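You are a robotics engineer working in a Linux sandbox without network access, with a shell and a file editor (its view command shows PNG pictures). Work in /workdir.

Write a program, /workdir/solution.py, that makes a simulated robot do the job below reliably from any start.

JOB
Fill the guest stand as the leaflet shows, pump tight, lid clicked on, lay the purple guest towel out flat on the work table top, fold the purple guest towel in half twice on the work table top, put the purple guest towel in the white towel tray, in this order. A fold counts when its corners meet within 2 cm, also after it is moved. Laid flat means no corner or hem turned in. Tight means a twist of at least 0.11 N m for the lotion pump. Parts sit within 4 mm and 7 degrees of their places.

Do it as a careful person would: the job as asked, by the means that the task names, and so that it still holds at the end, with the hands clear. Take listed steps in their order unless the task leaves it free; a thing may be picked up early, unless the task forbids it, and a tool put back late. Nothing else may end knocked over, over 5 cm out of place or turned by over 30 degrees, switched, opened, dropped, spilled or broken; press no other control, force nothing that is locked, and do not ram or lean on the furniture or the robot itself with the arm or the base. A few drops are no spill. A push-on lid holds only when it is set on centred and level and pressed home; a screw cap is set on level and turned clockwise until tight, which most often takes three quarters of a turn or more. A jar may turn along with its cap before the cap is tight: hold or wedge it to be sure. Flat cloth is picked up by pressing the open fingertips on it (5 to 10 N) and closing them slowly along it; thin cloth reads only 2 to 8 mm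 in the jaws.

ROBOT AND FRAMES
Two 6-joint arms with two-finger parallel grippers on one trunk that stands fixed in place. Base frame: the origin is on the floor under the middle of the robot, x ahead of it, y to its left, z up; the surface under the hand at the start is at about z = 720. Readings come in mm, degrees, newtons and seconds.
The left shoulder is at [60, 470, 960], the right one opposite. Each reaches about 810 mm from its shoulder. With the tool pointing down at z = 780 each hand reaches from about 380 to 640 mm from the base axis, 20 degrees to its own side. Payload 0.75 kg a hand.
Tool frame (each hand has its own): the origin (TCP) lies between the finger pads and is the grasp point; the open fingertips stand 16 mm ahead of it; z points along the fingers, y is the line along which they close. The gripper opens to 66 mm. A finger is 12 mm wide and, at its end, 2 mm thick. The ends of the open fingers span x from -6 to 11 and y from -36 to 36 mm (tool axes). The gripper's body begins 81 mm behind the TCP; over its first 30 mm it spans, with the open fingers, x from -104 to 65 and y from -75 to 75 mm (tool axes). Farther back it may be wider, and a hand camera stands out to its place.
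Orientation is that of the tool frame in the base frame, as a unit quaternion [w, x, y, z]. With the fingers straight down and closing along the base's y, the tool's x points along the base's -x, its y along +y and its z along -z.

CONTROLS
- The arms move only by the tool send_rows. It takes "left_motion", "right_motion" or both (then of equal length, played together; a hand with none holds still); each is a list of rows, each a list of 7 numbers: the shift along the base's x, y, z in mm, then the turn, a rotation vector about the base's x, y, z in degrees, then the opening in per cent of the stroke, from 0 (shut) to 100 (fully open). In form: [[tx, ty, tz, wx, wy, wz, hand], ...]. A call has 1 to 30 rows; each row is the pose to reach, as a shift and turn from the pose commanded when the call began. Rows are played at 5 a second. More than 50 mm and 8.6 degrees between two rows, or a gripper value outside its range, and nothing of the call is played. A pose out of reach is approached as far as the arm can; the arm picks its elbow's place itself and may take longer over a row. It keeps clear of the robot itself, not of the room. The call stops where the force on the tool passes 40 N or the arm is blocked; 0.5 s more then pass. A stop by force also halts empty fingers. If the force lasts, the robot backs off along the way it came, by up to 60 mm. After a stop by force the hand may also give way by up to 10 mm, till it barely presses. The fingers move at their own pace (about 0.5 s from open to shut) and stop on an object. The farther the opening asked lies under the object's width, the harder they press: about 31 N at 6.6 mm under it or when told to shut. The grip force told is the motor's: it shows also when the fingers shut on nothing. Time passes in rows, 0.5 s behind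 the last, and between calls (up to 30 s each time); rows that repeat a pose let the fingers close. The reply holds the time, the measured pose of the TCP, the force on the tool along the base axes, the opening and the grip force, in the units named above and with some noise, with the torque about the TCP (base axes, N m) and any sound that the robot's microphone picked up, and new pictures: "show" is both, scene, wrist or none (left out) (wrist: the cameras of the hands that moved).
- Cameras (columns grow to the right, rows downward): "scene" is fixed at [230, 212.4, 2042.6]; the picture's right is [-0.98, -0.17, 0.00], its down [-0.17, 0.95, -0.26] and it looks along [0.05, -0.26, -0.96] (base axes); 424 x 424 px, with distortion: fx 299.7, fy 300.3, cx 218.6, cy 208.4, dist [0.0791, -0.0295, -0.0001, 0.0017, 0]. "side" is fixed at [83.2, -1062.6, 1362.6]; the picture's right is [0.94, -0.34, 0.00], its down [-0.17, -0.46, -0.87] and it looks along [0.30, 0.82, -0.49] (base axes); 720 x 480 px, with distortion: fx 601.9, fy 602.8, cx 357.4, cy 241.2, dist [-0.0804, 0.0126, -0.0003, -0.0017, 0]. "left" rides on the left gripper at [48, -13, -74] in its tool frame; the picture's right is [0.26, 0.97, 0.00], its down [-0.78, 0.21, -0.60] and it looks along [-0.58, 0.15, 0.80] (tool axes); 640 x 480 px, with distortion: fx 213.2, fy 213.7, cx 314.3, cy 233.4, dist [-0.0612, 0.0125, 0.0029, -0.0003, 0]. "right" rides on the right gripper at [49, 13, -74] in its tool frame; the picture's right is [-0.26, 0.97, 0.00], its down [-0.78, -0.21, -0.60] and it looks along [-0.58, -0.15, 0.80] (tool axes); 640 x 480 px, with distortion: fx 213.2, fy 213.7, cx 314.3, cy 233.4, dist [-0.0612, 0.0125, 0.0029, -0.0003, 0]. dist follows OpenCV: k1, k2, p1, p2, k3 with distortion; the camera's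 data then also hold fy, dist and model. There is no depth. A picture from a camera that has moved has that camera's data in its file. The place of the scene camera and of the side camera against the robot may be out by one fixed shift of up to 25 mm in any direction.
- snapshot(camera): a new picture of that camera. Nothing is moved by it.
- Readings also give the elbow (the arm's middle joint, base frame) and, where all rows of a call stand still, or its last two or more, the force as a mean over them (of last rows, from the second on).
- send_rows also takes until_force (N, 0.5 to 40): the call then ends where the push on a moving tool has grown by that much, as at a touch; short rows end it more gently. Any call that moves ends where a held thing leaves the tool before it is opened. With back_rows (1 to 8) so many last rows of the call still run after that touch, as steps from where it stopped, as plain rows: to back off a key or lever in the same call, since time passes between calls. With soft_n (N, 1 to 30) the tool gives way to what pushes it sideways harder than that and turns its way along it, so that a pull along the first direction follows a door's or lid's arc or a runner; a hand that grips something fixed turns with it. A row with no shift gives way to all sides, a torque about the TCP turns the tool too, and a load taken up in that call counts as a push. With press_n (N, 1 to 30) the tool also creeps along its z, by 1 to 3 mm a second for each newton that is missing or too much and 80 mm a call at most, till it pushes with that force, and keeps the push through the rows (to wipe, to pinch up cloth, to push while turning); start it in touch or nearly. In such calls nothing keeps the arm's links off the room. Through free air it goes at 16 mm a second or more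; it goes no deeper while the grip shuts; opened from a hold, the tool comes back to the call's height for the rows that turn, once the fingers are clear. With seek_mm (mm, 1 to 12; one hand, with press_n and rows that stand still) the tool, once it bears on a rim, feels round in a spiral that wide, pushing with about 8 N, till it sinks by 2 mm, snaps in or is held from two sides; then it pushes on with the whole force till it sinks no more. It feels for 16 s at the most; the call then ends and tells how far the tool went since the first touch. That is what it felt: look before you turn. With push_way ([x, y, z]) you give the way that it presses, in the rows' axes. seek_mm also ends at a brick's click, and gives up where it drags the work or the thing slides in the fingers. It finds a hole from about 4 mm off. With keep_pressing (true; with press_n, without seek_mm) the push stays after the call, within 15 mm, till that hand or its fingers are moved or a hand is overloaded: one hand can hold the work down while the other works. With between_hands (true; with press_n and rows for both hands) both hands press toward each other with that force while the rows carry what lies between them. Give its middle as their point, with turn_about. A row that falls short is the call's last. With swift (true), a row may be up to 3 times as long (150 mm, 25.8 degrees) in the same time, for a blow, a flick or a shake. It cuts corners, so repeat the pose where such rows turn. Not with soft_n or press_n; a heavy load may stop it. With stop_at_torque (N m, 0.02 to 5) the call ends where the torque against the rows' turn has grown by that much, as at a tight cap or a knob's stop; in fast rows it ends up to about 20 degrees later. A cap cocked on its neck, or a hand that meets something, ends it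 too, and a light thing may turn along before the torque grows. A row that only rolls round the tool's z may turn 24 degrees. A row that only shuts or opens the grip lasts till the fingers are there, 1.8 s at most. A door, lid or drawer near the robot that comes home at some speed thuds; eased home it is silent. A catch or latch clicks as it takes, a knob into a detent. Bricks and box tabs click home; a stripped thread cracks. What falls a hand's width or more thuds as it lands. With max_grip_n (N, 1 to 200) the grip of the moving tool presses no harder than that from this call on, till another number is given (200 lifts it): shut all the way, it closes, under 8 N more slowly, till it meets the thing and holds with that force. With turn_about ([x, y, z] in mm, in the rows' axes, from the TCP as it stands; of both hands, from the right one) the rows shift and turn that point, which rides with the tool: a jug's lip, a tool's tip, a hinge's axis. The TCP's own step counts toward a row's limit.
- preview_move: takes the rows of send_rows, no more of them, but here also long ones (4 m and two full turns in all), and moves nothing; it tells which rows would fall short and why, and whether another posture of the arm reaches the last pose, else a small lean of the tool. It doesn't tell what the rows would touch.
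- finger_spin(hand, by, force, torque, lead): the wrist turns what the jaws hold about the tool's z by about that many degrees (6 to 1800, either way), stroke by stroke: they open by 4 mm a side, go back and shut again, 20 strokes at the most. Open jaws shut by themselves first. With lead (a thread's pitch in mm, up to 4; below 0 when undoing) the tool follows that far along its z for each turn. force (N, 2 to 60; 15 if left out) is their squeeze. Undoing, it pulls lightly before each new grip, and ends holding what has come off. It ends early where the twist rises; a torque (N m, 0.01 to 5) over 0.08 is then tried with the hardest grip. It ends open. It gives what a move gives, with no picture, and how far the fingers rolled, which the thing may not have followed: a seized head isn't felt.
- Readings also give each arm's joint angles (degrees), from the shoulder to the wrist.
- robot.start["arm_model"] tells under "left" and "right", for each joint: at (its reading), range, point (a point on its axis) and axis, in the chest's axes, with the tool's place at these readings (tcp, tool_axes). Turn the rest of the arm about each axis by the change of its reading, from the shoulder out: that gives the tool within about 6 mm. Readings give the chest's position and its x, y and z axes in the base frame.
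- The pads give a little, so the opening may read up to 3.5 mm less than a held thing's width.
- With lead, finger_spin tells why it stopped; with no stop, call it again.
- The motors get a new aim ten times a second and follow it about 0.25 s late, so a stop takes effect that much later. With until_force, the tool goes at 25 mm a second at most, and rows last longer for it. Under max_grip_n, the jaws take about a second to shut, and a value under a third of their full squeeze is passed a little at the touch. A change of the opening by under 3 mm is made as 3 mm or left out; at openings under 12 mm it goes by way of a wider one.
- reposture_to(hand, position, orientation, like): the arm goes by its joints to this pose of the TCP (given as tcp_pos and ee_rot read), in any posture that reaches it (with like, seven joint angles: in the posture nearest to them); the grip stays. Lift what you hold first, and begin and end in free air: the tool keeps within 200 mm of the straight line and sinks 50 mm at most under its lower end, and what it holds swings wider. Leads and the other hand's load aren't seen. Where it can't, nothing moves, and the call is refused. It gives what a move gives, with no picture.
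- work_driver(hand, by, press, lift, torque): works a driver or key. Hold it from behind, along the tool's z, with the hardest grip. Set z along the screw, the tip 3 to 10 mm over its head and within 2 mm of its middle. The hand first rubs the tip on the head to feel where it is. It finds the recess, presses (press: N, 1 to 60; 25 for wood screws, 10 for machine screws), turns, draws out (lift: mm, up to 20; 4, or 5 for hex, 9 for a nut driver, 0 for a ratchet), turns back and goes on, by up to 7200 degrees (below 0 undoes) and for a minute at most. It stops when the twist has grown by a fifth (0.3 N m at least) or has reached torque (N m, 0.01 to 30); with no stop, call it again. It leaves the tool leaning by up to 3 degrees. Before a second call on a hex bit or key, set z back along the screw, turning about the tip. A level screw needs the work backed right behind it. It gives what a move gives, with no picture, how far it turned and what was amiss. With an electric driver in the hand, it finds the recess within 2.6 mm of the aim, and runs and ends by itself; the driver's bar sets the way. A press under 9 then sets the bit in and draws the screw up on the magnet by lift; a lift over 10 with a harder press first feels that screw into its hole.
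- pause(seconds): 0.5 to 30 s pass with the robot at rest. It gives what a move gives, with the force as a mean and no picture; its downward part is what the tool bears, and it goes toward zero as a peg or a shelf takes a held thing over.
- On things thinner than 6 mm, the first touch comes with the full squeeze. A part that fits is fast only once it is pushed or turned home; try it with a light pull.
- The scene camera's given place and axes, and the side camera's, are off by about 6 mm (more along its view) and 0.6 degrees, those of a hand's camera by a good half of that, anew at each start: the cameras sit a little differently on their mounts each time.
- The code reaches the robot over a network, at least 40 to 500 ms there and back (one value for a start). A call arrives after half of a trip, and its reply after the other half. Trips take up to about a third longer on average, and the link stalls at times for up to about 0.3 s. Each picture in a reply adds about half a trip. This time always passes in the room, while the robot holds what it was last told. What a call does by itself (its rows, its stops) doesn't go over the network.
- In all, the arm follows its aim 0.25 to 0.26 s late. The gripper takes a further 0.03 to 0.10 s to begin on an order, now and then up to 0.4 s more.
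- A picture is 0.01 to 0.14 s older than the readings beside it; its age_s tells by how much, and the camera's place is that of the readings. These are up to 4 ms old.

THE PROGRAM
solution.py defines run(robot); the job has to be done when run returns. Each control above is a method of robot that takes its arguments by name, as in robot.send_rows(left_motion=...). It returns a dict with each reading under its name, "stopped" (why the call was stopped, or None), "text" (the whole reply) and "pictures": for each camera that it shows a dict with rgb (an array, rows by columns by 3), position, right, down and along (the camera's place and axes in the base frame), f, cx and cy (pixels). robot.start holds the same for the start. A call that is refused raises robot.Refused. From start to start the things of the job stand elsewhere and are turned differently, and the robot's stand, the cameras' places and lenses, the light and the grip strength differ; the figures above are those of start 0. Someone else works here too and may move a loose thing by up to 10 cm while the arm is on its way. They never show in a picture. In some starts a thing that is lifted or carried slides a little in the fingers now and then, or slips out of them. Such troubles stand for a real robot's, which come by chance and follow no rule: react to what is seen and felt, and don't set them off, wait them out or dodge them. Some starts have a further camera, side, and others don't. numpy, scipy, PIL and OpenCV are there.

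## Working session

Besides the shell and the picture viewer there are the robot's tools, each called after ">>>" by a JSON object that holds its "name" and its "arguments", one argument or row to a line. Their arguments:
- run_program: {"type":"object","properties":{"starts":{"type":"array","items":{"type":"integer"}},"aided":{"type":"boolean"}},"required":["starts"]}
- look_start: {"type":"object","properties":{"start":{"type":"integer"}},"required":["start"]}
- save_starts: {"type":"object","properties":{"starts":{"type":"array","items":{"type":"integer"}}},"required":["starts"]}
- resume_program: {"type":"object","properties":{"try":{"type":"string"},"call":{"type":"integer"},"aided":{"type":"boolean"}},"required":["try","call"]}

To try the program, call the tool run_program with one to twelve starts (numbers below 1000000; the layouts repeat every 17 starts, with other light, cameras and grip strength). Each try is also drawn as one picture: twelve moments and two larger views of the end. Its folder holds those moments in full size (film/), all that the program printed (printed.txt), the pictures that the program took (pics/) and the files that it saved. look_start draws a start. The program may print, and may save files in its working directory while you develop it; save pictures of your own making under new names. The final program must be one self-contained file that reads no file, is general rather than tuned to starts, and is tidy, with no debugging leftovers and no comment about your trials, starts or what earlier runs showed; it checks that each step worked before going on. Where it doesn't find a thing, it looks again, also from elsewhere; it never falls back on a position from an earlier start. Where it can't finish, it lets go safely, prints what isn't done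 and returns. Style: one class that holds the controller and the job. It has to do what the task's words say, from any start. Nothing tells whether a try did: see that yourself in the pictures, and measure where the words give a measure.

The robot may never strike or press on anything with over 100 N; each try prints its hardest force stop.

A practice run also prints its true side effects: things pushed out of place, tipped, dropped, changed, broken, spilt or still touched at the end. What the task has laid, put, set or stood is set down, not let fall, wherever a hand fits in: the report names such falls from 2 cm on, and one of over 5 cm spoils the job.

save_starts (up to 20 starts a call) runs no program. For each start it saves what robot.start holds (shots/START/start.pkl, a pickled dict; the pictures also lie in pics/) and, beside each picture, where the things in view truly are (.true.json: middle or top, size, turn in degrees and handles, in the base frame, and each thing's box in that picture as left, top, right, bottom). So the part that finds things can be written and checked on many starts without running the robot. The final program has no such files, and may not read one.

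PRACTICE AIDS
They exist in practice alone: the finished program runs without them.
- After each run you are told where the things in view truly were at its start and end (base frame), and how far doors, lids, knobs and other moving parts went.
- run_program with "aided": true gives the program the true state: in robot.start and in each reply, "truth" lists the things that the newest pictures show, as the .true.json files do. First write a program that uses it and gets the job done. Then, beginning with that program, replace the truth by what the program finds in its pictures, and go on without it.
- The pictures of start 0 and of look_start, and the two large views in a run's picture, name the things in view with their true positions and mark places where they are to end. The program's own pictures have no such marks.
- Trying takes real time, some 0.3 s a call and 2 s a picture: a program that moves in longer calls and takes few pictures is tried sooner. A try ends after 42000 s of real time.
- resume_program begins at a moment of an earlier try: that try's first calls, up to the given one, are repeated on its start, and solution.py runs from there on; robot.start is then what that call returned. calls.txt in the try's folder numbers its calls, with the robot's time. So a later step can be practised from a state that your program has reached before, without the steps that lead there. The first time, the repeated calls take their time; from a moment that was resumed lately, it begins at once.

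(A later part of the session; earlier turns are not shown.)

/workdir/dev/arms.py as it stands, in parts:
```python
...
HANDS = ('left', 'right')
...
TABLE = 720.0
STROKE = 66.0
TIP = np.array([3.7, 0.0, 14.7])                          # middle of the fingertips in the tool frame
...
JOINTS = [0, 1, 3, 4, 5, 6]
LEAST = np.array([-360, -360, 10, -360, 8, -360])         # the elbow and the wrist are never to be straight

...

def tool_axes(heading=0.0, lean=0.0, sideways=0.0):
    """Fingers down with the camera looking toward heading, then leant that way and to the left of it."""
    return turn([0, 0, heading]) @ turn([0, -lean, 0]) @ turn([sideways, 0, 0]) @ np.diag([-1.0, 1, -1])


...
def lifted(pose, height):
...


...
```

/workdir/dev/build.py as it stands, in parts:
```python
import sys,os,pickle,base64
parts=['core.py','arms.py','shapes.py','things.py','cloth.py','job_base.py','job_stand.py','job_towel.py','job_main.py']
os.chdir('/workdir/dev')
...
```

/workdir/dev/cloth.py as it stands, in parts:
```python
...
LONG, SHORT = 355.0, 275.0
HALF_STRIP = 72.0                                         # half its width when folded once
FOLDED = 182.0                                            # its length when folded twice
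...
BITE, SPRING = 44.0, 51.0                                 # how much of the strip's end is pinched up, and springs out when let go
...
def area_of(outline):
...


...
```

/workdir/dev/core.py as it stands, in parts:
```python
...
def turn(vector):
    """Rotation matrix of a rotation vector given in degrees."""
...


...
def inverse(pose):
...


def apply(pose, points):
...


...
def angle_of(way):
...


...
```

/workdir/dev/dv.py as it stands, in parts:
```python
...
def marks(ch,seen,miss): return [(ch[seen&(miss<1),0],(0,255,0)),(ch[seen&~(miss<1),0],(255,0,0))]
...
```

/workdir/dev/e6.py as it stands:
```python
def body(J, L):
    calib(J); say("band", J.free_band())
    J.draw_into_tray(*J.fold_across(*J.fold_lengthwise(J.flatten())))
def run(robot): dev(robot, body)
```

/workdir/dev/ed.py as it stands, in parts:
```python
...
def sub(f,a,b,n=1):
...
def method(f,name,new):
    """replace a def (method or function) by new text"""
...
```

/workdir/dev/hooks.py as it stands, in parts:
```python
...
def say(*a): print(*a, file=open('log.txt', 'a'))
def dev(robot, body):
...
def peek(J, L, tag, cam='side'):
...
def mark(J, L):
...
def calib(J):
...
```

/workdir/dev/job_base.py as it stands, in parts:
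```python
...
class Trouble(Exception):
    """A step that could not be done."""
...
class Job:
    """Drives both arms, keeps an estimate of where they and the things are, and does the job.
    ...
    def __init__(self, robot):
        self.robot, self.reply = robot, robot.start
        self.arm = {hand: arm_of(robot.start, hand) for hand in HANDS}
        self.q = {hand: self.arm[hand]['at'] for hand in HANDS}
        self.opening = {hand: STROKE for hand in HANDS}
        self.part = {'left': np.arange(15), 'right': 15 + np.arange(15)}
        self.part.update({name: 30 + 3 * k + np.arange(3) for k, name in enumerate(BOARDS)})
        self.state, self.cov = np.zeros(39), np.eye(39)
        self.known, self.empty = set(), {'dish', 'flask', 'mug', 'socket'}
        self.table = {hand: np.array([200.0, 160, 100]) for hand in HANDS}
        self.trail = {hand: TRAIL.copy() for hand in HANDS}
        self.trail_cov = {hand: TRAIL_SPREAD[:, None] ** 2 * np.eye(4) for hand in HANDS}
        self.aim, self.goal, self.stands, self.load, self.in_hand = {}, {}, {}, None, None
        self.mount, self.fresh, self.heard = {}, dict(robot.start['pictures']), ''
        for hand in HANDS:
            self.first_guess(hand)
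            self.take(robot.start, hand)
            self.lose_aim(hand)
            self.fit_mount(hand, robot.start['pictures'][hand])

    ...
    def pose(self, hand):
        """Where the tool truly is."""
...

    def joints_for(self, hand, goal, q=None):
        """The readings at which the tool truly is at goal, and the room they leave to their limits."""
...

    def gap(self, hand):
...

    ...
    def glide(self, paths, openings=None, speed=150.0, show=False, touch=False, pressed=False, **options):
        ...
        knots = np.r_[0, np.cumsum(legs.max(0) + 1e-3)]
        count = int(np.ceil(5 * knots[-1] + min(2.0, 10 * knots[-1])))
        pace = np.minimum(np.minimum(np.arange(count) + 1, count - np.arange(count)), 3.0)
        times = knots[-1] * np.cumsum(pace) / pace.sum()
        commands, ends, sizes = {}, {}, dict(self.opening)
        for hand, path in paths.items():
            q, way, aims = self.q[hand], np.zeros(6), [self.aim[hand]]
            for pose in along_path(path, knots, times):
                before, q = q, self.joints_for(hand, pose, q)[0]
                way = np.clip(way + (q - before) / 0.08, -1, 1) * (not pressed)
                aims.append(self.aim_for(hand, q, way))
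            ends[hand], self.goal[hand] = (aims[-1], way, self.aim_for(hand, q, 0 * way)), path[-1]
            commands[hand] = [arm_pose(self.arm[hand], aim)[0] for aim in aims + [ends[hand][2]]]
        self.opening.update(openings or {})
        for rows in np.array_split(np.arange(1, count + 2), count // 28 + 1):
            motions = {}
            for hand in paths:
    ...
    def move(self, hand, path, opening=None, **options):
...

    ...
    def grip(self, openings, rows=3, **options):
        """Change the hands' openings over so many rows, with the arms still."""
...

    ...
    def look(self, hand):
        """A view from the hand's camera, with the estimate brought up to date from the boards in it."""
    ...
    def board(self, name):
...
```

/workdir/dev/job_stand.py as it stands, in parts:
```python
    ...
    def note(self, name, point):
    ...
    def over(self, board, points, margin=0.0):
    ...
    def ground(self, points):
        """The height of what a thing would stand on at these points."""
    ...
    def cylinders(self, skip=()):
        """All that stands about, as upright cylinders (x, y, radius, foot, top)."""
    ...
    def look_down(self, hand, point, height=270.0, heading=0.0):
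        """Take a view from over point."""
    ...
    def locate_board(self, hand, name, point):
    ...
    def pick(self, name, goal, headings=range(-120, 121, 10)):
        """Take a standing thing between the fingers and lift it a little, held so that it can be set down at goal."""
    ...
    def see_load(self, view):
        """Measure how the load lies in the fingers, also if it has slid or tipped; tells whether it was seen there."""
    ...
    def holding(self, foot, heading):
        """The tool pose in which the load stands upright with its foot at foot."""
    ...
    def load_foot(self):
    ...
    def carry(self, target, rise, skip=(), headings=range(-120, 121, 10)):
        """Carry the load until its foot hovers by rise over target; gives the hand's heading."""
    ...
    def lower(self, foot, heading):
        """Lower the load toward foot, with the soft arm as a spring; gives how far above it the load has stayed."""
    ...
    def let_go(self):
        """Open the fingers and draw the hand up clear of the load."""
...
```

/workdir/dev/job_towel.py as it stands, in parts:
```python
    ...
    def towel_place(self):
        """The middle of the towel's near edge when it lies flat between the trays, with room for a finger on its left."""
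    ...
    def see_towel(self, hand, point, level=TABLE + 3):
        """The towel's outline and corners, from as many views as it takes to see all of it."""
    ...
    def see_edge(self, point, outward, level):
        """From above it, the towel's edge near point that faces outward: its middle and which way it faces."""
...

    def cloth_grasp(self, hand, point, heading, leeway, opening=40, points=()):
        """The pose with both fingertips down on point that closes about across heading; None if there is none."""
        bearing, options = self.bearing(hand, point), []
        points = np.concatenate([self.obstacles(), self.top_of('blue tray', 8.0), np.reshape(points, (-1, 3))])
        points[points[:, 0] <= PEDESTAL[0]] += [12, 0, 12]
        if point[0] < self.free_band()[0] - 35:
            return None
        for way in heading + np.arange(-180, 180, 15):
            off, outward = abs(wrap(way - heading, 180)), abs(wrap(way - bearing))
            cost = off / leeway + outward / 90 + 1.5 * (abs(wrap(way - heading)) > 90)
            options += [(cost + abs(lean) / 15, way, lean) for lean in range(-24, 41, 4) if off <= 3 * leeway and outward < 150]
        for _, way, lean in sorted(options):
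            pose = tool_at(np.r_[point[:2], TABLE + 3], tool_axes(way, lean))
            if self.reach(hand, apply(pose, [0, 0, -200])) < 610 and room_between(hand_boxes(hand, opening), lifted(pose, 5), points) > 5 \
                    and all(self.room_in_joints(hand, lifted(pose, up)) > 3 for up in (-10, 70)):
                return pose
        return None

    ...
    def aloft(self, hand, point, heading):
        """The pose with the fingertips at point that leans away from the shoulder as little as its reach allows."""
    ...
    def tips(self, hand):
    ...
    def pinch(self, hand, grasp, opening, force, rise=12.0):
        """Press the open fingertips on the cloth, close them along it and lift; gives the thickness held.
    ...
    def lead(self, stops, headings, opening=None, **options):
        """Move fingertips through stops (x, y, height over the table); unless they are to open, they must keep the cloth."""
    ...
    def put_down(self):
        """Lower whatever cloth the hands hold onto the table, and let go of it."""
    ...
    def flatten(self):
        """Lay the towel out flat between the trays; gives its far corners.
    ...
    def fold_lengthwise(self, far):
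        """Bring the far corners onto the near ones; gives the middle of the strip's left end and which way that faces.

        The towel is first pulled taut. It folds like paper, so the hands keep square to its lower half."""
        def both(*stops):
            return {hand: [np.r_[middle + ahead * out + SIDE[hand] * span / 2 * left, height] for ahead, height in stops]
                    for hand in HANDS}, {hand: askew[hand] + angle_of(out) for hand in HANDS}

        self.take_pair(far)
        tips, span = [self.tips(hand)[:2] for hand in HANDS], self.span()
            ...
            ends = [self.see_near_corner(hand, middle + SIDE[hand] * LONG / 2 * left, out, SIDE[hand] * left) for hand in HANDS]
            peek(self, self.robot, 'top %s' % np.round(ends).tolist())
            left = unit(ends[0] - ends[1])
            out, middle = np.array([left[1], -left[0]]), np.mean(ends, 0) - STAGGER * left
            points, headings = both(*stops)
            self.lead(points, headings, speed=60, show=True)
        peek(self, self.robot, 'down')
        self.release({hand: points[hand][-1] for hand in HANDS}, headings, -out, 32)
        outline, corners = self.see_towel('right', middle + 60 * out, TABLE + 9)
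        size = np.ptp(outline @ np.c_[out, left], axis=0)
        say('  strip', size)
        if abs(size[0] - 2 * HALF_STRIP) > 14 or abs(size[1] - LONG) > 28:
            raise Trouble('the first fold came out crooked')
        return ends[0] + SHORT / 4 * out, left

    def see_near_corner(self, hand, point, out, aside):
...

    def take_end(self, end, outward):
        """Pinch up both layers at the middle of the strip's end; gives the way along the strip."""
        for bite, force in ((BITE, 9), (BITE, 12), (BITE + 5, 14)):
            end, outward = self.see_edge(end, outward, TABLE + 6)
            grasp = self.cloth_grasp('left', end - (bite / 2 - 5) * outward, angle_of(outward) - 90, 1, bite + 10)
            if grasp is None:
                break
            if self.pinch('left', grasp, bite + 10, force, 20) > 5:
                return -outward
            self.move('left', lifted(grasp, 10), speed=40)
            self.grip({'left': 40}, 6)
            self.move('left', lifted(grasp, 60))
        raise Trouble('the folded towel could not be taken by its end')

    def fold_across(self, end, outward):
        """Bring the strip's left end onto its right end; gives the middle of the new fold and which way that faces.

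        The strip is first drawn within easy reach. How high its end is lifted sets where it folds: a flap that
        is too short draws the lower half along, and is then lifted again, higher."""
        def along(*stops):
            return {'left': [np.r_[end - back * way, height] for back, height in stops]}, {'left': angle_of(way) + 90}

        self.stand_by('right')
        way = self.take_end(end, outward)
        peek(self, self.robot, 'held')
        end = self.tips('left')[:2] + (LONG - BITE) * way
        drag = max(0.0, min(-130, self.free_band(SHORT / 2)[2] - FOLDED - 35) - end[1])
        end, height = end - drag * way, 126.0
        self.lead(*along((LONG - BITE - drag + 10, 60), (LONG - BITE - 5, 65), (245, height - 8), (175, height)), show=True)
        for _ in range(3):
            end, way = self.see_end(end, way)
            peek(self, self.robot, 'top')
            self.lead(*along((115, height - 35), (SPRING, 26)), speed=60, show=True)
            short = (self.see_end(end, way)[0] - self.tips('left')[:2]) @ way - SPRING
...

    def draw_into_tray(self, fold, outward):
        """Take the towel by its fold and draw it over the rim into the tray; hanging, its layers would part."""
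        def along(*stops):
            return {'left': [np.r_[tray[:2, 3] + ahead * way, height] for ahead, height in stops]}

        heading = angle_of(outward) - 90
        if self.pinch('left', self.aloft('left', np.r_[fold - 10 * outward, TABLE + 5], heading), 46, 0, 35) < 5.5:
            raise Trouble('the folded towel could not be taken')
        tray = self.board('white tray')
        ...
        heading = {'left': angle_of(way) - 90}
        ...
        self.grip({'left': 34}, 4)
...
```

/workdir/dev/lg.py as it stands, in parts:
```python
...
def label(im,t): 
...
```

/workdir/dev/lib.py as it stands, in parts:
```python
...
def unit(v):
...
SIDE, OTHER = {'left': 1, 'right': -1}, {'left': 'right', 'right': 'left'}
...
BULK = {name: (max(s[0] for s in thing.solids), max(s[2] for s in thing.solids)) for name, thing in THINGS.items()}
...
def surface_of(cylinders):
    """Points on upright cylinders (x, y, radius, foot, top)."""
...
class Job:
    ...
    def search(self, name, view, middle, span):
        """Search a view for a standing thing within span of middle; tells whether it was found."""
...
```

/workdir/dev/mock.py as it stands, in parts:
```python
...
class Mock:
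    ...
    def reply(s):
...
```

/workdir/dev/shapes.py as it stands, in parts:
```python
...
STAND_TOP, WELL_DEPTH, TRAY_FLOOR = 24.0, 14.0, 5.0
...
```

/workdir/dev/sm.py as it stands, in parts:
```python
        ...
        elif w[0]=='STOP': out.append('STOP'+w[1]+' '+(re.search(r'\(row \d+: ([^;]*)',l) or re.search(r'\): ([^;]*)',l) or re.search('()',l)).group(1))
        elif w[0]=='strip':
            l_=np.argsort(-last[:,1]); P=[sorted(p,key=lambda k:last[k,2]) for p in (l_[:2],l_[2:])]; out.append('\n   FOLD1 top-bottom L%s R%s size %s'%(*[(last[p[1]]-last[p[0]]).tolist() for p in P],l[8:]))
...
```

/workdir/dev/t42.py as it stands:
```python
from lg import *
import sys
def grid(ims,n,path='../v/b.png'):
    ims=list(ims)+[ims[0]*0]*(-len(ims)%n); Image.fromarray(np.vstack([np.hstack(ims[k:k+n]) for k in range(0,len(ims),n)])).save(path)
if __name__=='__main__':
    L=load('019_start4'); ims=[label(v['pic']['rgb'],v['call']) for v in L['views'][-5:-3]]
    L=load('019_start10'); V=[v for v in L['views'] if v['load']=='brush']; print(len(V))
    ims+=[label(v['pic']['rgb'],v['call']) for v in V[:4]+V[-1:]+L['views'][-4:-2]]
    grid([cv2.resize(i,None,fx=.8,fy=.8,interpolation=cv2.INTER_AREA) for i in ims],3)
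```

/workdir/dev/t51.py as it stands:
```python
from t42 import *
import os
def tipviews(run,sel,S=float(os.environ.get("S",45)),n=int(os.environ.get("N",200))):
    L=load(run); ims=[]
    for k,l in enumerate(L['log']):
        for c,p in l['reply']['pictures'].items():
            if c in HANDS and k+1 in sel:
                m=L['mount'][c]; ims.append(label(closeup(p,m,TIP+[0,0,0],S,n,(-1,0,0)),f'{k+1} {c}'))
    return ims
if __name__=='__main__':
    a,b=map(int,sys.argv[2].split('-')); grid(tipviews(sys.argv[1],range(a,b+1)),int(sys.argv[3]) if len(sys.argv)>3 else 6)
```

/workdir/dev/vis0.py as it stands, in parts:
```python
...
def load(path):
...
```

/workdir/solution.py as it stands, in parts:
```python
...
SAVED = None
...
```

```bash
cd /workdir/dev; cat > p1.py <<'E'
from ed import *
sub('arms.py',"LEAST = np.array([-360, -360, 10, -360, 8, -360]) ","LEAST = np.array([-360, -360, 24, -360, 8, -360]) ")
sub('arms.py',"def tool_axes(",'''def unstretched(q):
    """The joint angles q with the wrist drawn in toward the shoulder, if the elbow would else be too straight."""
    return q + max(0.0, LEAST[2] - q[2]) * np.array([0, -0.5, 1, 0, -0.5, 0])


def tool_axes(''')
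sub('job_base.py',"before, q = q, self.joints_for(hand, pose, q)[0]","before, q = q, unstretched(self.joints_for(hand, pose, q)[0])")
open('cloth.py','a').write('''

def box_of(outline, toward):
    """The least rectangle round an outline: the middle of its side that faces most that way, which way it faces, and
    the rectangle's size along and across that."""
    middle, size, angle = cv2.minAreaRect(outline.astype(np.float32))
    k = max(range(4), key=lambda k: turn([0, 0, angle + 90 * k])[:2, 0] @ toward)
    outward, size = turn([0, 0, angle + 90 * k])[:2, 0], np.roll(size, k)
    return middle + size[0] / 2 * outward, outward, size
''')
f='job_towel.py'
sub(f,"def cloth_grasp(self, hand, point, heading, leeway, opening=40, points=()):","def cloth_grasp(self, hand, point, heading, leeway, opening=40, points=(), room=5):")
sub(f,"lifted(pose, 5), points) > 5 \\","lifted(pose, 5), points) > room \\")
sub(f,'''        outline, corners = self.see_towel('right', middle + 60 * out, TABLE + 9)
        size = np.ptp(outline @ np.c_[out, left], axis=0)
        say('  strip', size)
        if abs(size[0] - 2 * HALF_STRIP) > 14 or abs(size[1] - LONG) > 28:
            raise Trouble('the first fold came out crooked')
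        return ends[0] + SHORT / 4 * out, left
''','''
    def see_strip(self):
        """The middle of the towel's left end and which way that faces, if it lies folded once; else None."""
        outline = self.see_towel('right', self.towel_place() + [70, 0], TABLE + 9)[0]
        end, outward, size = box_of(outline, [0, 1])
        say('  strip', size, round(area_of(outline) / size.prod(), 2))
        if abs(size[0] - LONG - 5) > 22 or abs(size[1] - 2 * HALF_STRIP) > 14 or area_of(outline) < 0.85 * size.prod():
            return None
        return end, outward
''')
sub(f,'''"""Bring the far corners onto the near ones; gives the middle of the strip's left end and which way that faces.''','''"""Bring the far corners onto the near ones, which makes a strip.''')
method(f,'take_end','''
    def end_grasp(self, end, outward, bite):
        """A grasp with one finger beyond the strip's end, as near to its middle as there is room, and its opening."""
        for beyond, aside, room in ((10, 0, 5), (6, 0, 1), (6, 15, 1), (6, -15, 1), (5, 0, -4), (5, 30, -4), (5, -30, -4)):
            point = end + (beyond - bite) / 2 * outward + aside * np.array([-outward[1], outward[0]])
            grasp = self.cloth_grasp('left', point, angle_of(outward) - 90, 1, bite + beyond, room=room)
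            if grasp is not None:
                return grasp, bite + beyond
        raise Trouble("there is no room for a finger at the towel's end")

    def take_end(self, end, outward):
        """Pinch up both layers at the strip's end; gives the way along the strip and how the grasp lies off its middle."""
        for bite, force in ((BITE, 9), (BITE, 12), (BITE + 5, 14)):
            end, outward = self.see_edge(end, outward, TABLE + 6)
            grasp, opening = self.end_grasp(end, outward, bite)
            if self.pinch('left', grasp, opening, force, 20) > 5:
                aside = apply(grasp, TIP)[:2] - end
                return -outward, aside - aside @ outward * outward
            self.move('left', lifted(grasp, 10), speed=40)
            self.grip({'left': 40}, 6)
            self.move('left', lifted(grasp, 60))
        raise Trouble('the folded towel could not be taken by its end')
''')
sub(f,"return {'left': [np.r_[end - back * way, height]","return {'left': [np.r_[end + aside - back * way, height]")
sub(f,"way = self.take_end(end, outward)","way, aside = self.take_end(end, outward)")
sub(f,"end = self.tips('left')[:2] + (LONG - BITE) * way","end = self.tips('left')[:2] - aside + (LONG - BITE) * way")
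method(f,'draw_into_tray','''
    def fold_towel(self):
        """Lay the towel out and fold it twice; a strip from an earlier attempt is kept if it is still in shape."""
        self.strip = self.strip and self.see_strip()
        if not self.strip:
            self.fold_lengthwise(self.flatten())
            self.strip = self.see_strip()
        if not self.strip:
            raise Trouble('the first fold came out crooked')
        self.fold = self.fold_across(*self.strip)

    def draw_into_tray(self, fold, outward):
        """Take the towel by its fold and draw it over the rim into the tray; hanging, its layers would part."""
        def along(*stops):
            return {'left': [np.r_[tray[:2, 3] + ahead * way, height] for ahead, height in stops
                             if ahead > min(70, (fold - tray[:2, 3]) @ way)]}

        point = np.r_[fold - 10 * outward, TABLE + 5]
        point[2] += 3 if self.over('white tray', point, -28) else 30 * self.over('white tray', point, 25)
        if self.pinch('left', self.aloft('left', point, angle_of(outward) - 90), 46, 0, 35) < 5.5:
            raise Trouble('the folded towel could not be taken')
        self.look('left')
        tray = self.board('white tray')
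        way = max((sign * tray[:2, k] for sign in (1, -1) for k in (0, 1)), key=lambda way: way @ (tray[:2, 3] - fold + 200 * outward))
        self.move('left', lifted(self.pose('left'), TABLE + 65 - self.tips('left')[2]))
        self.lead(along((-125, 70), (-30, 70), (50, 60), (78, 45), (72, 22)), {'left': angle_of(way) - 90}, speed=60, show=True)
        self.grip({'left': 34}, 4)
        self.move('left', lifted(self.pose('left'), 110), show=True)
        peek(self, self.robot, 'TRAY')

    def stow_towel(self):
        """Put the folded towel into the tray, and see that all of it lies there and is still folded."""
        fold, outward = self.fold
        for _ in range(4):
            try:
                self.draw_into_tray(fold, outward)
            except Trouble as trouble:
                print(trouble)
                self.put_down()
            outward = turn([0, 0, self.heading('left')])[:2, 1]
            outline = self.see_towel('left', self.tips('left')[:2] - FOLDED / 2 * outward, TABLE + 16)[0]
            fold, outward, size = box_of(outline, outward)
            say('NOTE stowed', size, np.abs(apply(inverse(self.board('white tray')), np.c_[outline, 0 * outline[:, 0]])).max(0))
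            if self.over('white tray', np.c_[outline, np.full(len(outline), TABLE)], -1).all():
                if np.abs(size - [FOLDED, 2 * HALF_STRIP]).max() > 22:
                    raise Trouble("the towel's layers have shifted")
                return
            fold, outward = self.see_edge(fold, outward, TABLE + 16)
        raise Trouble('the towel would not go into the tray')
''')
open('job_main.py','w').write('''
    # ------------------------------------------------------------ the whole job

    def free_hands(self):
        """Set down what the hands still hold and open them; a thing that was lost is noted where it fell."""
        if self.load and self.gap('right') > 6:
            self.set_aside(self.spare_spot(self.load))
        elif self.load:
            self.note(self.load, np.r_[self.load_foot()[:2], self.ground(self.load_foot())])
            self.load = None
            self.grip({'right': STROKE})
        else:
            self.put_down()

    def attempt(self, step, *names):
        """Do a step; where it goes wrong, free the hands and begin it again."""
        for _ in range(3):
            try:
                return step(*names)
            except Trouble as trouble:
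                print(f'{trouble}; trying again'); say('NOTE', trouble, len(self.robot.log))
                self.free_hands()
        return step(*names)

    def find_towel_tray(self):
        self.locate_board('left', 'white tray', [420, 280])
        self.look_down('left', self.board('white tray')[:2, 3] + [-30, -130], 230, -50)

    def work(self):
        steps = [('find the things', self.survey),
                 ('stand the mug in its well', self.seat, 'mug'),
                 ('stand the flask in its well', self.seat, 'flask'),
                 ('set the pump on the flask', self.set_pump),
                 ('screw the pump tight', self.screw_pump),
                 ('turn the nozzle to the front', self.face_nozzle),
                 ('stand the toothbrush in its socket', self.stand_brush),
                 ('turn the bristles', self.face_bristles),
                 ('take the lid off the stand', self.park, 'lid'),
                 ('stand the pot in its well', self.seat, 'pot'),
                 ('stand the dish in its well', self.seat, 'dish'),
                 ('click the lid on', self.close_pot),
                 ('lay the soap in its dish', self.lay_soap),
                 ('find the towel tray', self.find_towel_tray),
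                 ('lay the towel out and fold it twice', self.fold_towel),
                 ('put the towel in its tray', self.stow_towel)]
        try:
            while steps:
                say('==', steps[0][0], '(%d)' % mark(self, self.robot), self.reply['time'])
                self.attempt(*steps[0][1:])
                steps.pop(0)
        except (Trouble, self.robot.Refused) as trouble:
            print(f'Given up: {trouble}. Not done: {", ".join(step[0] for step in steps)}.'); say('NOTE given up', trouble)
        for step, *names in [(self.free_hands,)] + [(self.stand_by, hand) for hand in HANDS]:
            try:
                step(*names)
            except (Trouble, self.robot.Refused) as trouble:
                print(trouble)


def run(robot):
    Job(robot).work()
''')
f='job_stand.py'
method(f,'park','''
    def spare_spot(self, name, grasp=None):
        """The emptiest spot of the tray for a thing, out of the way of the hand at grasp."""
        radius, top = BULK[name]

        def room_at(p):
            gaps = [np.hypot(p[0] - x, p[1] - y) - r - radius for x, y, r, _, _ in self.cylinders([name])]
            if grasp is not None:
                gaps.append(self.room('right', grasp, 22, surface_of([(p[0], p[1], radius, p[2], p[2] + top)])))
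            return min(gaps)

        return max(apply(self.board('blue tray'), [(x, y, TRAY_FLOOR) for x in range(-20, 53, 4) for y in range(-72, 73, 4)]), key=room_at)

    def set_aside(self, spot):
        heading = self.carry(spot, 12)
        self.see_load(self.look('right'))
        self.move('right', self.holding(spot + [0, 0, 6], heading), speed=40)
        self.lower(spot - [0, 0, 4], heading)
        self.let_go()

    def park(self, name, grasp=None):
        """Set a thing aside on the tray, out of the way of the hand at grasp."""
        spot = self.spare_spot(name, grasp)
        self.pick(name, spot)
        self.set_aside(spot)
''')
sub('job_base.py',"self.mount, self.fresh, self.heard = {}, dict(robot.start['pictures']), ''","self.mount, self.fresh, self.heard = {}, dict(robot.start['pictures']), ''\n        self.strip = self.fold = None")
open('e20.py','w').write('''def run(robot): dev(robot, lambda J, L: J.work())
''')
open('e6.py','w').write('''def body(J, L):
    if not SAVED: calib(J)
    J.attempt(J.fold_towel); J.stow_towel()
def run(robot): dev(robot, body)
''')
E
python p1.py && python build.py e6.py && python -c "import lib"
```

```text
(no output)
```

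>>> {"name": "run_program", "arguments": {
  "starts": [10,13,16,8],
  "aided": true
}}

```text
start 10: the program ran to its end; ended at 637 s after 244 calls; force stops 0; side effects: none; picture: runs/046_start10/film.png
truly, at the start (base frame, mm): guest stand middle [589.0, -392.0, 745.0], turned -87.0 degrees; round soap dish middle [425.0, -315.0, 739.0], turned -90.0 degrees; round rose soap middle [360.0, -315.0, 736.0], turned -90.0 degrees; tooth mug middle [426.0, -388.0, 763.0], turned -90.0 degrees; guest toothbrush middle [325.0, -406.0, 736.0], turned 0.0 degrees; lotion flask middle [361.0, -372.0, 763.0], turned -90.0 degrees; cotton wool pot middle [366.0, -433.0, 745.0], turned -90.0 degrees; lotion pump middle [418.0, -470.0, 759.0], turned -90.0 degrees; wooden pot lid middle [559.0, -445.0, 756.0], turned -87.0 degrees; purple guest towel middle [476.0, -70.0, 739.0], its own corners [[394.0, 19.0, 724.0], [469.0, -93.0, 723.0], [394.0, -180.0, 723.0], [606.0, -42.0, 723.0]], 30% lying open; work table top top [650.0, -38.0, 720.0], turned -90.0 degrees; guest towel tray top [466.0, 252.0, 725.0], turned -73.0 degrees; toiletries tray middle [378.0, -390.0, 745.0], turned -90.0 degrees; white towel tray middle [466.0, 252.0, 735.0], turned -73.0 degrees
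truly, at the end (base frame, mm): guest stand middle [589.0, -392.0, 745.0], turned -87.0 degrees; round soap dish middle [425.0, -315.0, 739.0], turned -90.0 degrees; round rose soap middle [360.0, -315.0, 736.0], turned -90.0 degrees; tooth mug middle [426.0, -388.0, 763.0], turned -90.0 degrees; guest toothbrush middle [325.0, -406.0, 736.0], turned 0.0 degrees; lotion flask middle [361.0, -372.0, 763.0], turned -90.0 degrees; cotton wool pot middle [366.0, -433.0, 745.0], turned -90.0 degrees; lotion pump middle [418.0, -470.0, 759.0], turned -90.0 degrees; wooden pot lid middle [559.0, -445.0, 756.0], turned -87.0 degrees; purple guest towel middle [468.0, 250.0, 737.0], its own corners [[419.0, 158.0, 735.0], [445.0, 148.0, 742.0], [409.0, 166.0, 737.0], [417.0, 149.0, 731.0]], 28% lying open; work table top top [650.0, -38.0, 720.0], turned -90.0 degrees; guest towel tray top [466.0, 252.0, 725.0], turned -73.0 degrees; toiletries tray middle [378.0, -390.0, 745.0], turned -90.0 degrees; white towel tray middle [466.0, 252.0, 735.0], turned -73.0 degrees

start 13: the program ran to its end; ended at 715 s after 253 calls; force stops 0; side effects: none; picture: runs/046_start13/film.png
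truly, at the start (base frame, mm): guest stand middle [460.0, -490.0, 745.0], turned -90.0 degrees; round soap dish middle [325.0, -415.0, 739.0], turned -90.0 degrees; round rose soap middle [260.0, -415.0, 736.0], turned -90.0 degrees; tooth mug middle [326.0, -488.0, 763.0], turned -90.0 degrees; guest toothbrush middle [225.0, -506.0, 736.0], turned 0.0 degrees; lotion flask middle [261.0, -472.0, 763.0], turned -90.0 degrees; cotton wool pot middle [266.0, -533.0, 745.0], turned -90.0 degrees; lotion pump middle [318.0, -570.0, 759.0], turned -90.0 degrees; wooden pot lid middle [428.0, -542.0, 756.0], turned -90.0 degrees; purple guest towel middle [376.0, -170.0, 739.0], its own corners [[294.0, -81.0, 724.0], [369.0, -193.0, 723.0], [294.0, -280.0, 723.0], [506.0, -142.0, 723.0]], 30% lying open; work table top top [550.0, -138.0, 720.0], turned -90.0 degrees; guest towel tray top [363.0, 159.0, 725.0], turned -92.0 degrees; toiletries tray middle [278.0, -490.0, 745.0], turned -90.0 degrees; white towel tray middle [363.0, 159.0, 735.0], turned -92.0 degrees
truly, at the end (base frame, mm): guest stand middle [460.0, -490.0, 745.0], turned -90.0 degrees; round soap dish middle [325.0, -415.0, 739.0], turned -90.0 degrees; round rose soap middle [260.0, -415.0, 736.0], turned -90.0 degrees; tooth mug middle [326.0, -488.0, 763.0], turned -90.0 degrees; guest toothbrush middle [225.0, -506.0, 736.0], turned 0.0 degrees; lotion flask middle [261.0, -472.0, 763.0], turned -90.0 degrees; cotton wool pot middle [266.0, -533.0, 745.0], turned -90.0 degrees; lotion pump middle [318.0, -570.0, 759.0], turned -90.0 degrees; wooden pot lid middle [428.0, -542.0, 756.0], turned -90.0 degrees; purple guest towel middle [360.0, 180.0, 737.0], its own corners [[289.0, 114.0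, 748.0], [290.0, 91.0, 729.0], [295.0, 91.0, 734.0], [289.0, 104.0, 745.0]], 27% lying open; work table top top [550.0, -138.0, 720.0], turned -90.0 degrees; guest towel tray top [363.0, 162.0, 725.0], turned -92.0 degrees; white towel tray middle [363.0, 162.0, 735.0], turned -92.0 degrees; toiletries tray middle [278.0, -490.0, 745.0], turned -90.0 degrees
truly, parts that move: shipping carton left wall turns from 90 (shut) to 0 (open) degrees: 2 at the start, 2 to 2 on the way, 2 at the end; shipping carton left bottom flap turns from 90 (shut) to 0 (open) degrees: 0 at the start, 0 to 0 on the way, 0 at the end
the right arm was stopped: the way is out of reach
the right arm was stopped: the way is out of reach
the right arm was stopped: the way is out of reach
the right arm was stopped: the way is out of reach
the right arm was stopped: the way is out of reach
the right arm was stopped: the way is out of reach
the right arm was stopped: the way is out of reach
the right arm was stopped: the way is out of reach
the right arm was stopped: the way is out of reach

start 16: the program ran to its end; ended at 1183 s after 456 calls; force stops 0; side effects: none; picture: runs/046_start16/film.png
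truly, at the start (base frame, mm): guest stand middle [560.0, -340.0, 745.0], turned -90.0 degrees; round soap dish middle [425.0, -265.0, 739.0], turned -90.0 degrees; round rose soap middle [360.0, -265.0, 736.0], turned -90.0 degrees; tooth mug middle [426.0, -338.0, 763.0], turned -90.0 degrees; guest toothbrush middle [325.0, -356.0, 736.0], turned 0.0 degrees; lotion flask middle [361.0, -322.0, 763.0], turned -90.0 degrees; cotton wool pot middle [366.0, -383.0, 745.0], turned -90.0 degrees; lotion pump middle [418.0, -420.0, 759.0], turned -90.0 degrees; wooden pot lid middle [528.0, -392.0, 756.0], turned -90.0 degrees; purple guest towel middle [476.0, -20.0, 739.0], its own corners [[394.0, 69.0, 724.0], [469.0, -43.0, 723.0], [394.0, -130.0, 723.0], [606.0, 8.0, 723.0]], 30% lying open; work table top top [650.0, 12.0, 720.0], turned -90.0 degrees; guest towel tray top [482.0, 339.0, 725.0], turned -86.0 degrees; toiletries tray middle [378.0, -340.0, 745.0], turned -90.0 degrees; white towel tray middle [482.0, 339.0, 735.0], turned -86.0 degrees
truly, at the end (base frame, mm): guest stand middle [560.0, -340.0, 745.0], turned -90.0 degrees; round soap dish middle [425.0, -265.0, 739.0], turned -90.0 degrees; round rose soap middle [360.0, -265.0, 736.0], turned -90.0 degrees; tooth mug middle [426.0, -338.0, 763.0], turned -90.0 degrees; guest toothbrush middle [325.0, -356.0, 736.0], turned 0.0 degrees; lotion flask middle [361.0, -322.0, 763.0], turned -90.0 degrees; cotton wool pot middle [366.0, -383.0, 745.0], turned -90.0 degrees; lotion pump middle [418.0, -420.0, 759.0], turned -90.0 degrees; wooden pot lid middle [528.0, -392.0, 756.0], turned -90.0 degrees; purple guest towel middle [483.0, 344.0, 738.0], its own corners [[420.0, 260.0, 749.0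], [428.0, 263.0, 728.0], [419.0, 263.0, 733.0], [418.0, 249.0, 737.0]], 26% lying open; work table top top [650.0, 12.0, 720.0], turned -90.0 degrees; guest towel tray top [482.0, 339.0, 725.0], turned -86.0 degrees; toiletries tray middle [378.0, -340.0, 745.0], turned -90.0 degrees; white towel tray middle [482.0, 339.0, 735.0], turned -86.0 degrees
the right arm was stopped: the way is out of reach; trying again
a corner of the towel could not be taken

start 8: the program ran to its end; ended at 439 s after 155 calls; force stops 0; side effects: none; picture: runs/046_start8/film.png
truly, at the start (base frame, mm): guest stand middle [510.0, -390.0, 745.0], turned -90.0 degrees; round soap dish middle [375.0, -315.0, 739.0], turned -90.0 degrees; round rose soap middle [310.0, -315.0, 736.0], turned -90.0 degrees; tooth mug middle [376.0, -388.0, 763.0], turned -90.0 degrees; guest toothbrush middle [275.0, -406.0, 736.0], turned 0.0 degrees; lotion flask middle [311.0, -372.0, 763.0], turned -90.0 degrees; cotton wool pot middle [316.0, -433.0, 745.0], turned -90.0 degrees; lotion pump middle [368.0, -470.0, 759.0], turned -90.0 degrees; wooden pot lid middle [478.0, -442.0, 756.0], turned -90.0 degrees; purple guest towel middle [426.0, -70.0, 739.0], its own corners [[344.0, 19.0, 724.0], [419.0, -93.0, 723.0], [344.0, -180.0, 723.0], [556.0, -42.0, 723.0]], 30% lying open; work table top top [600.0, -38.0, 720.0], turned -90.0 degrees; guest towel tray top [421.0, 283.0, 725.0], turned -73.0 degrees; toiletries tray middle [328.0, -390.0, 745.0], turned -90.0 degrees; white towel tray middle [421.0, 283.0, 735.0], turned -73.0 degrees
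truly, at the end (base frame, mm): guest stand middle [510.0, -390.0, 745.0], turned -90.0 degrees; round soap dish middle [375.0, -315.0, 739.0], turned -90.0 degrees; round rose soap middle [310.0, -315.0, 736.0], turned -90.0 degrees; tooth mug middle [376.0, -388.0, 763.0], turned -90.0 degrees; guest toothbrush middle [275.0, -406.0, 736.0], turned 0.0 degrees; lotion flask middle [311.0, -372.0, 763.0], turned -90.0 degrees; cotton wool pot middle [316.0, -433.0, 745.0], turned -90.0 degrees; lotion pump middle [368.0, -470.0, 759.0], turned -90.0 degrees; wooden pot lid middle [478.0, -442.0, 756.0], turned -90.0 degrees; purple guest towel middle [428.0, 292.0, 737.0], its own corners [[384.0, 199.0, 745.0], [382.0, 186.0, 737.0], [394.0, 188.0, 728.0], [381.0, 210.0, 748.0]], 26% lying open; work table top top [600.0, -38.0, 720.0], turned -90.0 degrees; guest towel tray top [421.0, 283.0, 725.0], turned -73.0 degrees; white towel tray middle [421.0, 283.0, 735.0], turned -73.0 degrees; toiletries tray middle [328.0, -390.0, 745.0], turned -90.0 degrees
a corner of the towel could not be taken
```

```bash
cd /workdir/dev; sed -i "s/^        elif w\[0\]=='strip':/        elif w[0]=='strip' and len(last):/" sm.py; python sm.py 046
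```

```text
046_start10 0.3@8 lay02..:400 0.48@43 STOP55 the held thing left the tool MISS MISS STOP69 the arm is stretched lay03.r:279 0.75@84 lay01.r:296 0.88@114 lay30..:262 0.94@146 STOP165 the arm is stretched lay23r.:362 1.0@180 0.53@207 
   FOLD1 top-bottom L[22, -5, 7] R[6, 3, 6] size [366.  148.3] 0.93 NOTE short 10 NOTE short 0 len 182 
   FOLDED@231 spread 34.0 rel(2nd,3rd,top) [[7, 4, 3], [32, -12, 9], [12, 6, 8]] 
   TRAY@242 spread 40.0 rel(2nd,3rd,top) [[2, 9, 4], [28, -1, 11], [-8, 17, 6]] 0.28@244 NOTE stowed [188.5 150.7] [ 80.2  96.  720. ]
046_start13 0.3@9 lay02..:402 0.49@44 lay03..:255 0.83@71 STOP80 joint 6 at its end (1 is at the shoulder) STOP81 joint 6 at its end (1 is at the shoulder) STOP82 joint 6 at its end (1 is at the shoulder) STOP83 joint 6 at its end (1 is at the shoulder) MISS STOP86 joint 6 at its end (1 is at the shoulder) STOP87 joint 6 at its end (1 is at the shoulder) STOP91 joint 6 at its end (1 is at the shoulder) STOP92 joint 6 at its end (1 is at the shoulder) STOP93 joint 6 at its end (1 is at the shoulder) STOP94 joint 6 at its end (1 is at the shoulder) STOP95 joint 6 at its end (1 is at the shoulder) STOP96 joint 6 at its end (1 is at the shoulder) STOP97 joint 6 at its end (1 is at the shoulder) STOP98 joint 6 at its end (1 is at the shoulder) STOP99 joint 6 at its end (1 is at the shoulder) STOP100 joint 6 at its end (1 is at the shoulder) STOP101 joint 6 at its end (1 is at the shoulder) STOP102 joint 6 at its end (1 is at the shoulder) STOP103 joint 6 at its end (1 is at the shoulder) STOP104 joint 6 at its end (1 is at the shoulder) STOP105 joint 5 at its end (1 is at the shoulder) 0.84@109 lay03..:265 0.98@137 lay01.r:329 0.95@166 lay01..:357 0.97@198 0.51@222 
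   FOLD1 top-bottom L[-3, -8, 12] R[7, -3, 5] size [364.  137.7] 0.94 NOTE short 8 len 175 
   FOLDED@241 spread 25.0 rel(2nd,3rd,top) [[6, -1, 5], [-4, 13, 16], [-2, 23, 19]] 
   TRAY@251 spread 24.0 rel(2nd,3rd,top) [[5, 0, 5], [-1, 13, 16], [-1, 23, 19]] 0.27@253 NOTE stowed [184.2 145.3] [ 77.8 109.7 720. ]
046_start16 0.3@7 lay02..:403 0.48@42 lay32..:351 0.96@72 STOP78 the held thing left the tool MISS STOP101 the arm is stretched NOTE the right arm was stopped: the way is out of reach 102 0.51@104 lay01..:357 0.5@134 0.5@140 lay12..:354 0.5@169 lay12..:361 0.51@198 lay21..:360 0.51@226 lay31..:364 0.51@254 lay31..:358 0.52@282 lay32..:361 0.53@310 lay21..:348 0.54@340 lay12..:337 0.61@370 lay01..:353 0.99@400 0.51@423 
   FOLD1 top-bottom L[-12, -9, 14] R[-9, 1, 13] size [368.5 142.6] 0.92 NOTE short 1 len 180 
   FOLDED@442 spread 18.0 rel(2nd,3rd,top) [[-10, 1, 6], [-13, -13, 9], [-3, -8, 20]] 
   TRAY@453 spread 17.0 rel(2nd,3rd,top) [[-9, 0, 5], [-10, -14, 9], [-8, -3, 21]] 0.26@456 NOTE stowed [188.6 143.2] [ 77.3 100.6 720. ]
046_start8 0.3@8 0.3@14 lay03..:289 0.88@42 lay01.r:343 0.97@72 lay32..:351 0.99@101 0.51@124 
   FOLD1 top-bottom L[-2, -9, 4] R[-14, 2, 14] size [354.2 138.9] 0.89 NOTE short 0 len 176 
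   FOLDED@143 spread 19.0 rel(2nd,3rd,top) [[-15, 1, 7], [-13, 7, 18], [-11, 15, 21]] 
   TRAY@153 spread 26.0 rel(2nd,3rd,top) [[-12, -2, 9], [-10, 11, 17], [-13, 22, 20]] 0.26@155 NOTE stowed [184.7 144.8] [ 85.7 102.8 720. ]
```

```bash
cd /workdir/dev; cat > t60.py <<'E'
import sys,re,glob,json,pickle,numpy as np
from lib import *
np.set_printoptions(suppress=True,precision=0,linewidth=200)
for d in sorted(sum([glob.glob('../runs/%s_*'%r) for r in sys.argv[1:]],[])):
    lines=open(d+'/log.txt').read().split('\n'); M=pickle.load(open(d+'/marks.pkl','rb'))
    def C(l): return np.array(json.loads(re.search(r'\) (\[\[.*\]\]) ',l).group(1)))
    def JJ(l):
        J=Job.__new__(Job); J.__dict__.update(pickle.loads(M[int(re.search(r'\((\d+)\) \[\[',l).group(1))])[0]); return J
    for i,l in enumerate(lines):
        if l.startswith('down') and lines[i-1].startswith('top [['):
            ends=np.array(json.loads(re.search(r'top (\[\[.*?\]\])',lines[i-1]).group(1))); c0=C(lines[i-1]); c1=C(l); c2=C(next(x for x in lines[i:] if x.startswith('seen'))); J=JJ(l)
            left=unit(ends[0]-ends[1]); R=np.array([[left[1],-left[0],0],[*left,0],[0,0,1]])
            for k,h in enumerate(HANDS):
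                t=J.tips(h); top=max(range(4),key=lambda j:c0[j,2]+SIDE[h]*c0[j,1]); bot=max(range(4),key=lambda j:-c0[j,2]+SIDE[h]*c0[j,1]); o=np.r_[ends[k],723]
                print(d[-11:],h[0],'gap',J.gap(h),'hd',round(J.heading(h)-angle_of(R[0])),'bot',R@(c0[bot]-o),R@(c1[bot]-o),R@(c2[bot]-o),'tips',R@(t-o),'top',R@(c1[top]-o),R@(c2[top]-o),'ERR',R@(c2[top]-c2[bot]))
E
python t60.py 045 046; ls ../runs/046_start10/pics | tail -42 | tr '\n' ' '; cat both.sh t48.py; grep -n "seen 207\|down\|FOLDED\|TRAY" ../runs/046_start10/log.txt
```

```text
045_start10 l gap 2.2 hd -73 bot [-1. -6.  0.] [-5. -8.  0.] [-1. -5.  0.] tips [ 27. -21.  18.] top [ 28. -11.   7.] [ 3. -9. 20.] ERR [ 4. -3. 20.]
045_start10 r gap 3.8 hd 91 bot [ 8. -1.  0.] [ 3. -1.  0.] [2. 0. 0.] tips [26. 11. 14.] top [29.  9. 12.] [ 5.  6. 23.] ERR [ 3.  5. 23.]
045_start13 l gap 2.9 hd -69 bot [6. 4. 0.] [-13.  -2.   0.] [-16.  -4.   0.] tips [ 29. -18.  17.] top [ 31. -17.  10.] [-20. -12.  16.] ERR [-4. -8. 16.]
045_start13 r gap 2.9 hd 83 bot [1. 2. 4.] [1. 2. 4.] [2. 2. 0.] tips [22. 11. 13.] top [21.  7. 16.] [ 4. -3.  8.] ERR [ 2. -5.  8.]
/045_start2 l gap 3.4 hd -82 bot [-2.  0.  1.] [-11.  -2.   0.] [-18.  -5.   0.] tips [ 28. -18.  14.] top [23. -9. 14.] [-21.  -9.   5.] ERR [-3. -4.  5.]
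/045_start2 r gap 3.8 hd 88 bot [9. 3. 4.] [5. 7. 9.] [4. 5. 1.] tips [27. 13. 11.] top [28. 12. 10.] [9. 5. 7.] ERR [4. 1. 6.]
046_start10 l gap 2.6 hd -83 bot [ 2. -0.  2.] [-6. -2.  2.] [-6. -2.  2.] tips [ 34. -21.  12.] top [ 33. -20.  14.] [16. -7.  9.] ERR [22. -5.  7.]
046_start10 r gap 2.6 hd 89 bot [7. 3. 7.] [6. 2. 6.] [8. 2. 7.] tips [24. 11. 12.] top [26.  6. 11.] [14.  5. 13.] ERR [6. 3. 6.]
046_start13 l gap 3.3 hd -83 bot [6. 6. 0.] [-3.  5.  1.] [-13.   4.   0.] tips [ 30. -20.  15.] top [31. -9. 11.] [-16.  -3.  12.] ERR [-3. -8. 12.]
046_start13 r gap 2.9 hd 84 bot [-1.  1.  3.] [-4.  3.  3.] [-2.  3.  1.] tips [24. 11. 14.] top [23.  4. 22.] [ 5. -0.  6.] ERR [ 7. -3.  5.]
046_start16 l gap 4.1 hd -85 bot [ 3. -3.  0.] [ 0. -4.  0.] [ 0. -3.  0.] tips [ 26. -20.  10.] top [ 25. -15.  10.] [ -2. -17.  24.] ERR [ -2. -14.  24.]
046_start16 r gap 4.1 hd 88 bot [ 6. -6.  1.] [-1. -4.  1.] [-1. -4.  0.] tips [24. 13. 15.] top [26.  3. 16.] [-3.  3. 19.] ERR [-2.  7. 19.]
046_start16 l gap 2.4 hd -86 bot [6. 2. 0.] [-5. -2.  0.] [-18.  -2.   0.] tips [ 27. -18.  11.] top [ 29. -10.   7.] [-29. -13.  14.] ERR [-11. -11.  14.]
046_start16 r gap 4.1 hd 88 bot [ 4. -0.  0.] [1. 0. 2.] [ 2. -1.  0.] tips [26. 11. 14.] top [26. -1. 15.] [-7. -1. 13.] ERR [-9. -0. 13.]
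/046_start8 l gap 3.6 hd -84 bot [5. 7. 6.] [-6.  4.  5.] [-13.   2.   3.] tips [ 28. -15.   9.] top [29. -3. 18.] [-16.  -7.   7.] ERR [-3. -9.  4.]
/046_start8 r gap 4.2 hd 87 bot [5. 1. 6.] [5. 1. 6.] [4. 1. 0.] tips [24.  9. 14.] top [24.  4. 17.] [-9.  5. 14.] ERR [-14.   4.  14.]
257_left.json 257_left.png 258_side.json 258_side.png 259_left.json 259_left.png 260_side.json 260_side.png 261_left.json 261_left.png 263_side.json 263_side.png 264_left.json 264_left.png 265_side.json 265_side.png 266_left.json 266_left.png 267_side.json 267_side.png 270_left.json 270_left.png 272_left.json 272_left.png 273_left.json 273_left.png 274_side.json 274_side.png 277_left.json 277_left.png 280_left.json 280_left.png 283_left.json 283_left.png 285_left.json 285_left.png 286_side.json 286_side.png 287_left.json 287_left.png 288_side.json 288_side.png # usage: both.sh C S tipS [scale] : side peeks + fingertip views of the last run
R=$(ls ../runs | tail -1); echo $R; cat ../runs/$R/log.txt; C=$1 S=$2 python t48.py $R side all ${4:-.36} 6 >/dev/null; cp ../v/b.png ../v/a.png;  S=$3 N=172 python t51.py $R 1-300 8; python -c "
from PIL import Image; a,b=Image.open('../v/a.png'),Image.open('../v/b.png'); c=Image.new('RGB',(max(a.width,b.width),a.height+b.height)); c.paste(a); c.paste(b,(0,a.height)); c.save('../v/b.png')"
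from t42 import *
import os
L=load(sys.argv[1]); cams=sys.argv[2].split(','); sel=[int(a) for a in sys.argv[3].split(',')] if len(sys.argv)>3 and sys.argv[3]!='all' else None; sc=float(sys.argv[4]) if len(sys.argv)>4 else .6; n=int(sys.argv[5]) if len(sys.argv)>5 else 4
ims=[]
for k,l in enumerate(L['log']):
    for c,p in l['reply']['pictures'].items():
        if c in cams and (sel is None or k+1 in sel):
            if c in('side','scene'): im=cv2.resize(closeup(p,camera_pose(p),np.array(eval(os.environ.get("C","400,-70,860."))),float(os.environ.get("S",300)),640),None,fx=sc,fy=sc,interpolation=cv2.INTER_AREA)
            else: im=cv2.resize(p['rgb'],None,fx=sc,fy=sc,interpolation=cv2.INTER_AREA)
            ims.append(label(im,f'{k+1} {c}'))
h=max(i.shape[0] for i in ims); ims=[np.pad(i,((0,h-i.shape[0]),(0,0),(0,0))) for i in ims]
print(len(ims)); grid(ims,n)
82:down 201 (201) [[336, -261, 734], [340, 70, 737], [301, 88, 725], [316, -265, 729]] 0.53 741.0 gap 2.6 2.6
84:seen 207 (207) [[324, -262, 736], [323, 83, 732], [301, 88, 725], [318, -265, 730]] 0.53 740.0 gap 65.6 64.0
91:down 220 (220) [[317, -150, 733], [334, -85, 764], [333, -72, 763], [311, -154, 730]] 0.27 773.0 gap 5.4 64.0
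94:down 224 (224) [[318, -154, 734], [340, -98, 763], [338, -85, 760], [311, -158, 730]] 0.27 772.0 gap 5.4 64.0
96:FOLDED SPREAD 34.0 231 (231) [[320, -160, 732], [345, -176, 738], [325, -158, 737], [313, -164, 729]] 0.28 764.0 gap 65.9 64.0
99:TRAY SPREAD 40.0 242 (242) [[419, 158, 735], [445, 148, 742], [409, 166, 737], [417, 149, 731]] 0.28 760.0 gap 34.2 64.0
```

```bash
cd /workdir/dev; cat > t61.py <<'E'
from t42 import *
import re
ims=[]
for run in sys.argv[1:]:
    L=load(run); lines=open(f'../runs/{run}/log.txt').read().split('\n')
    i=[i for i,l in enumerate(lines) if l.startswith('down') and lines[i-1].startswith('top [[')][-1]; n=int(lines[i].split()[1])
    l=next(l for l in L['log'][n:] if 'left' in l['reply']['pictures'])
    for h in HANDS: ims.append(label(cv2.convertScaleAbs(l['reply']['pictures'][h]['rgb'][40:360,120:520],alpha=1.3),run[4:]+h))
grid(ims,4)
E
python t61.py 046_start10 046_start8 046_start16 046_start13; grep -n "def grid" -A4 t42.py
```

```text
3:def grid(ims,n,path='../v/b.png'):
4-    ims=list(ims)+[ims[0]*0]*(-len(ims)%n); Image.fromarray(np.vstack([np.hstack(ims[k:k+n]) for k in range(0,len(ims),n)])).save(path)
5-if __name__=='__main__':
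6-    L=load('019_start4'); ims=[label(v['pic']['rgb'],v['call']) for v in L['views'][-5:-3]]
7-    L=load('019_start10'); V=[v for v in L['views'] if v['load']=='brush']; print(len(V))
```

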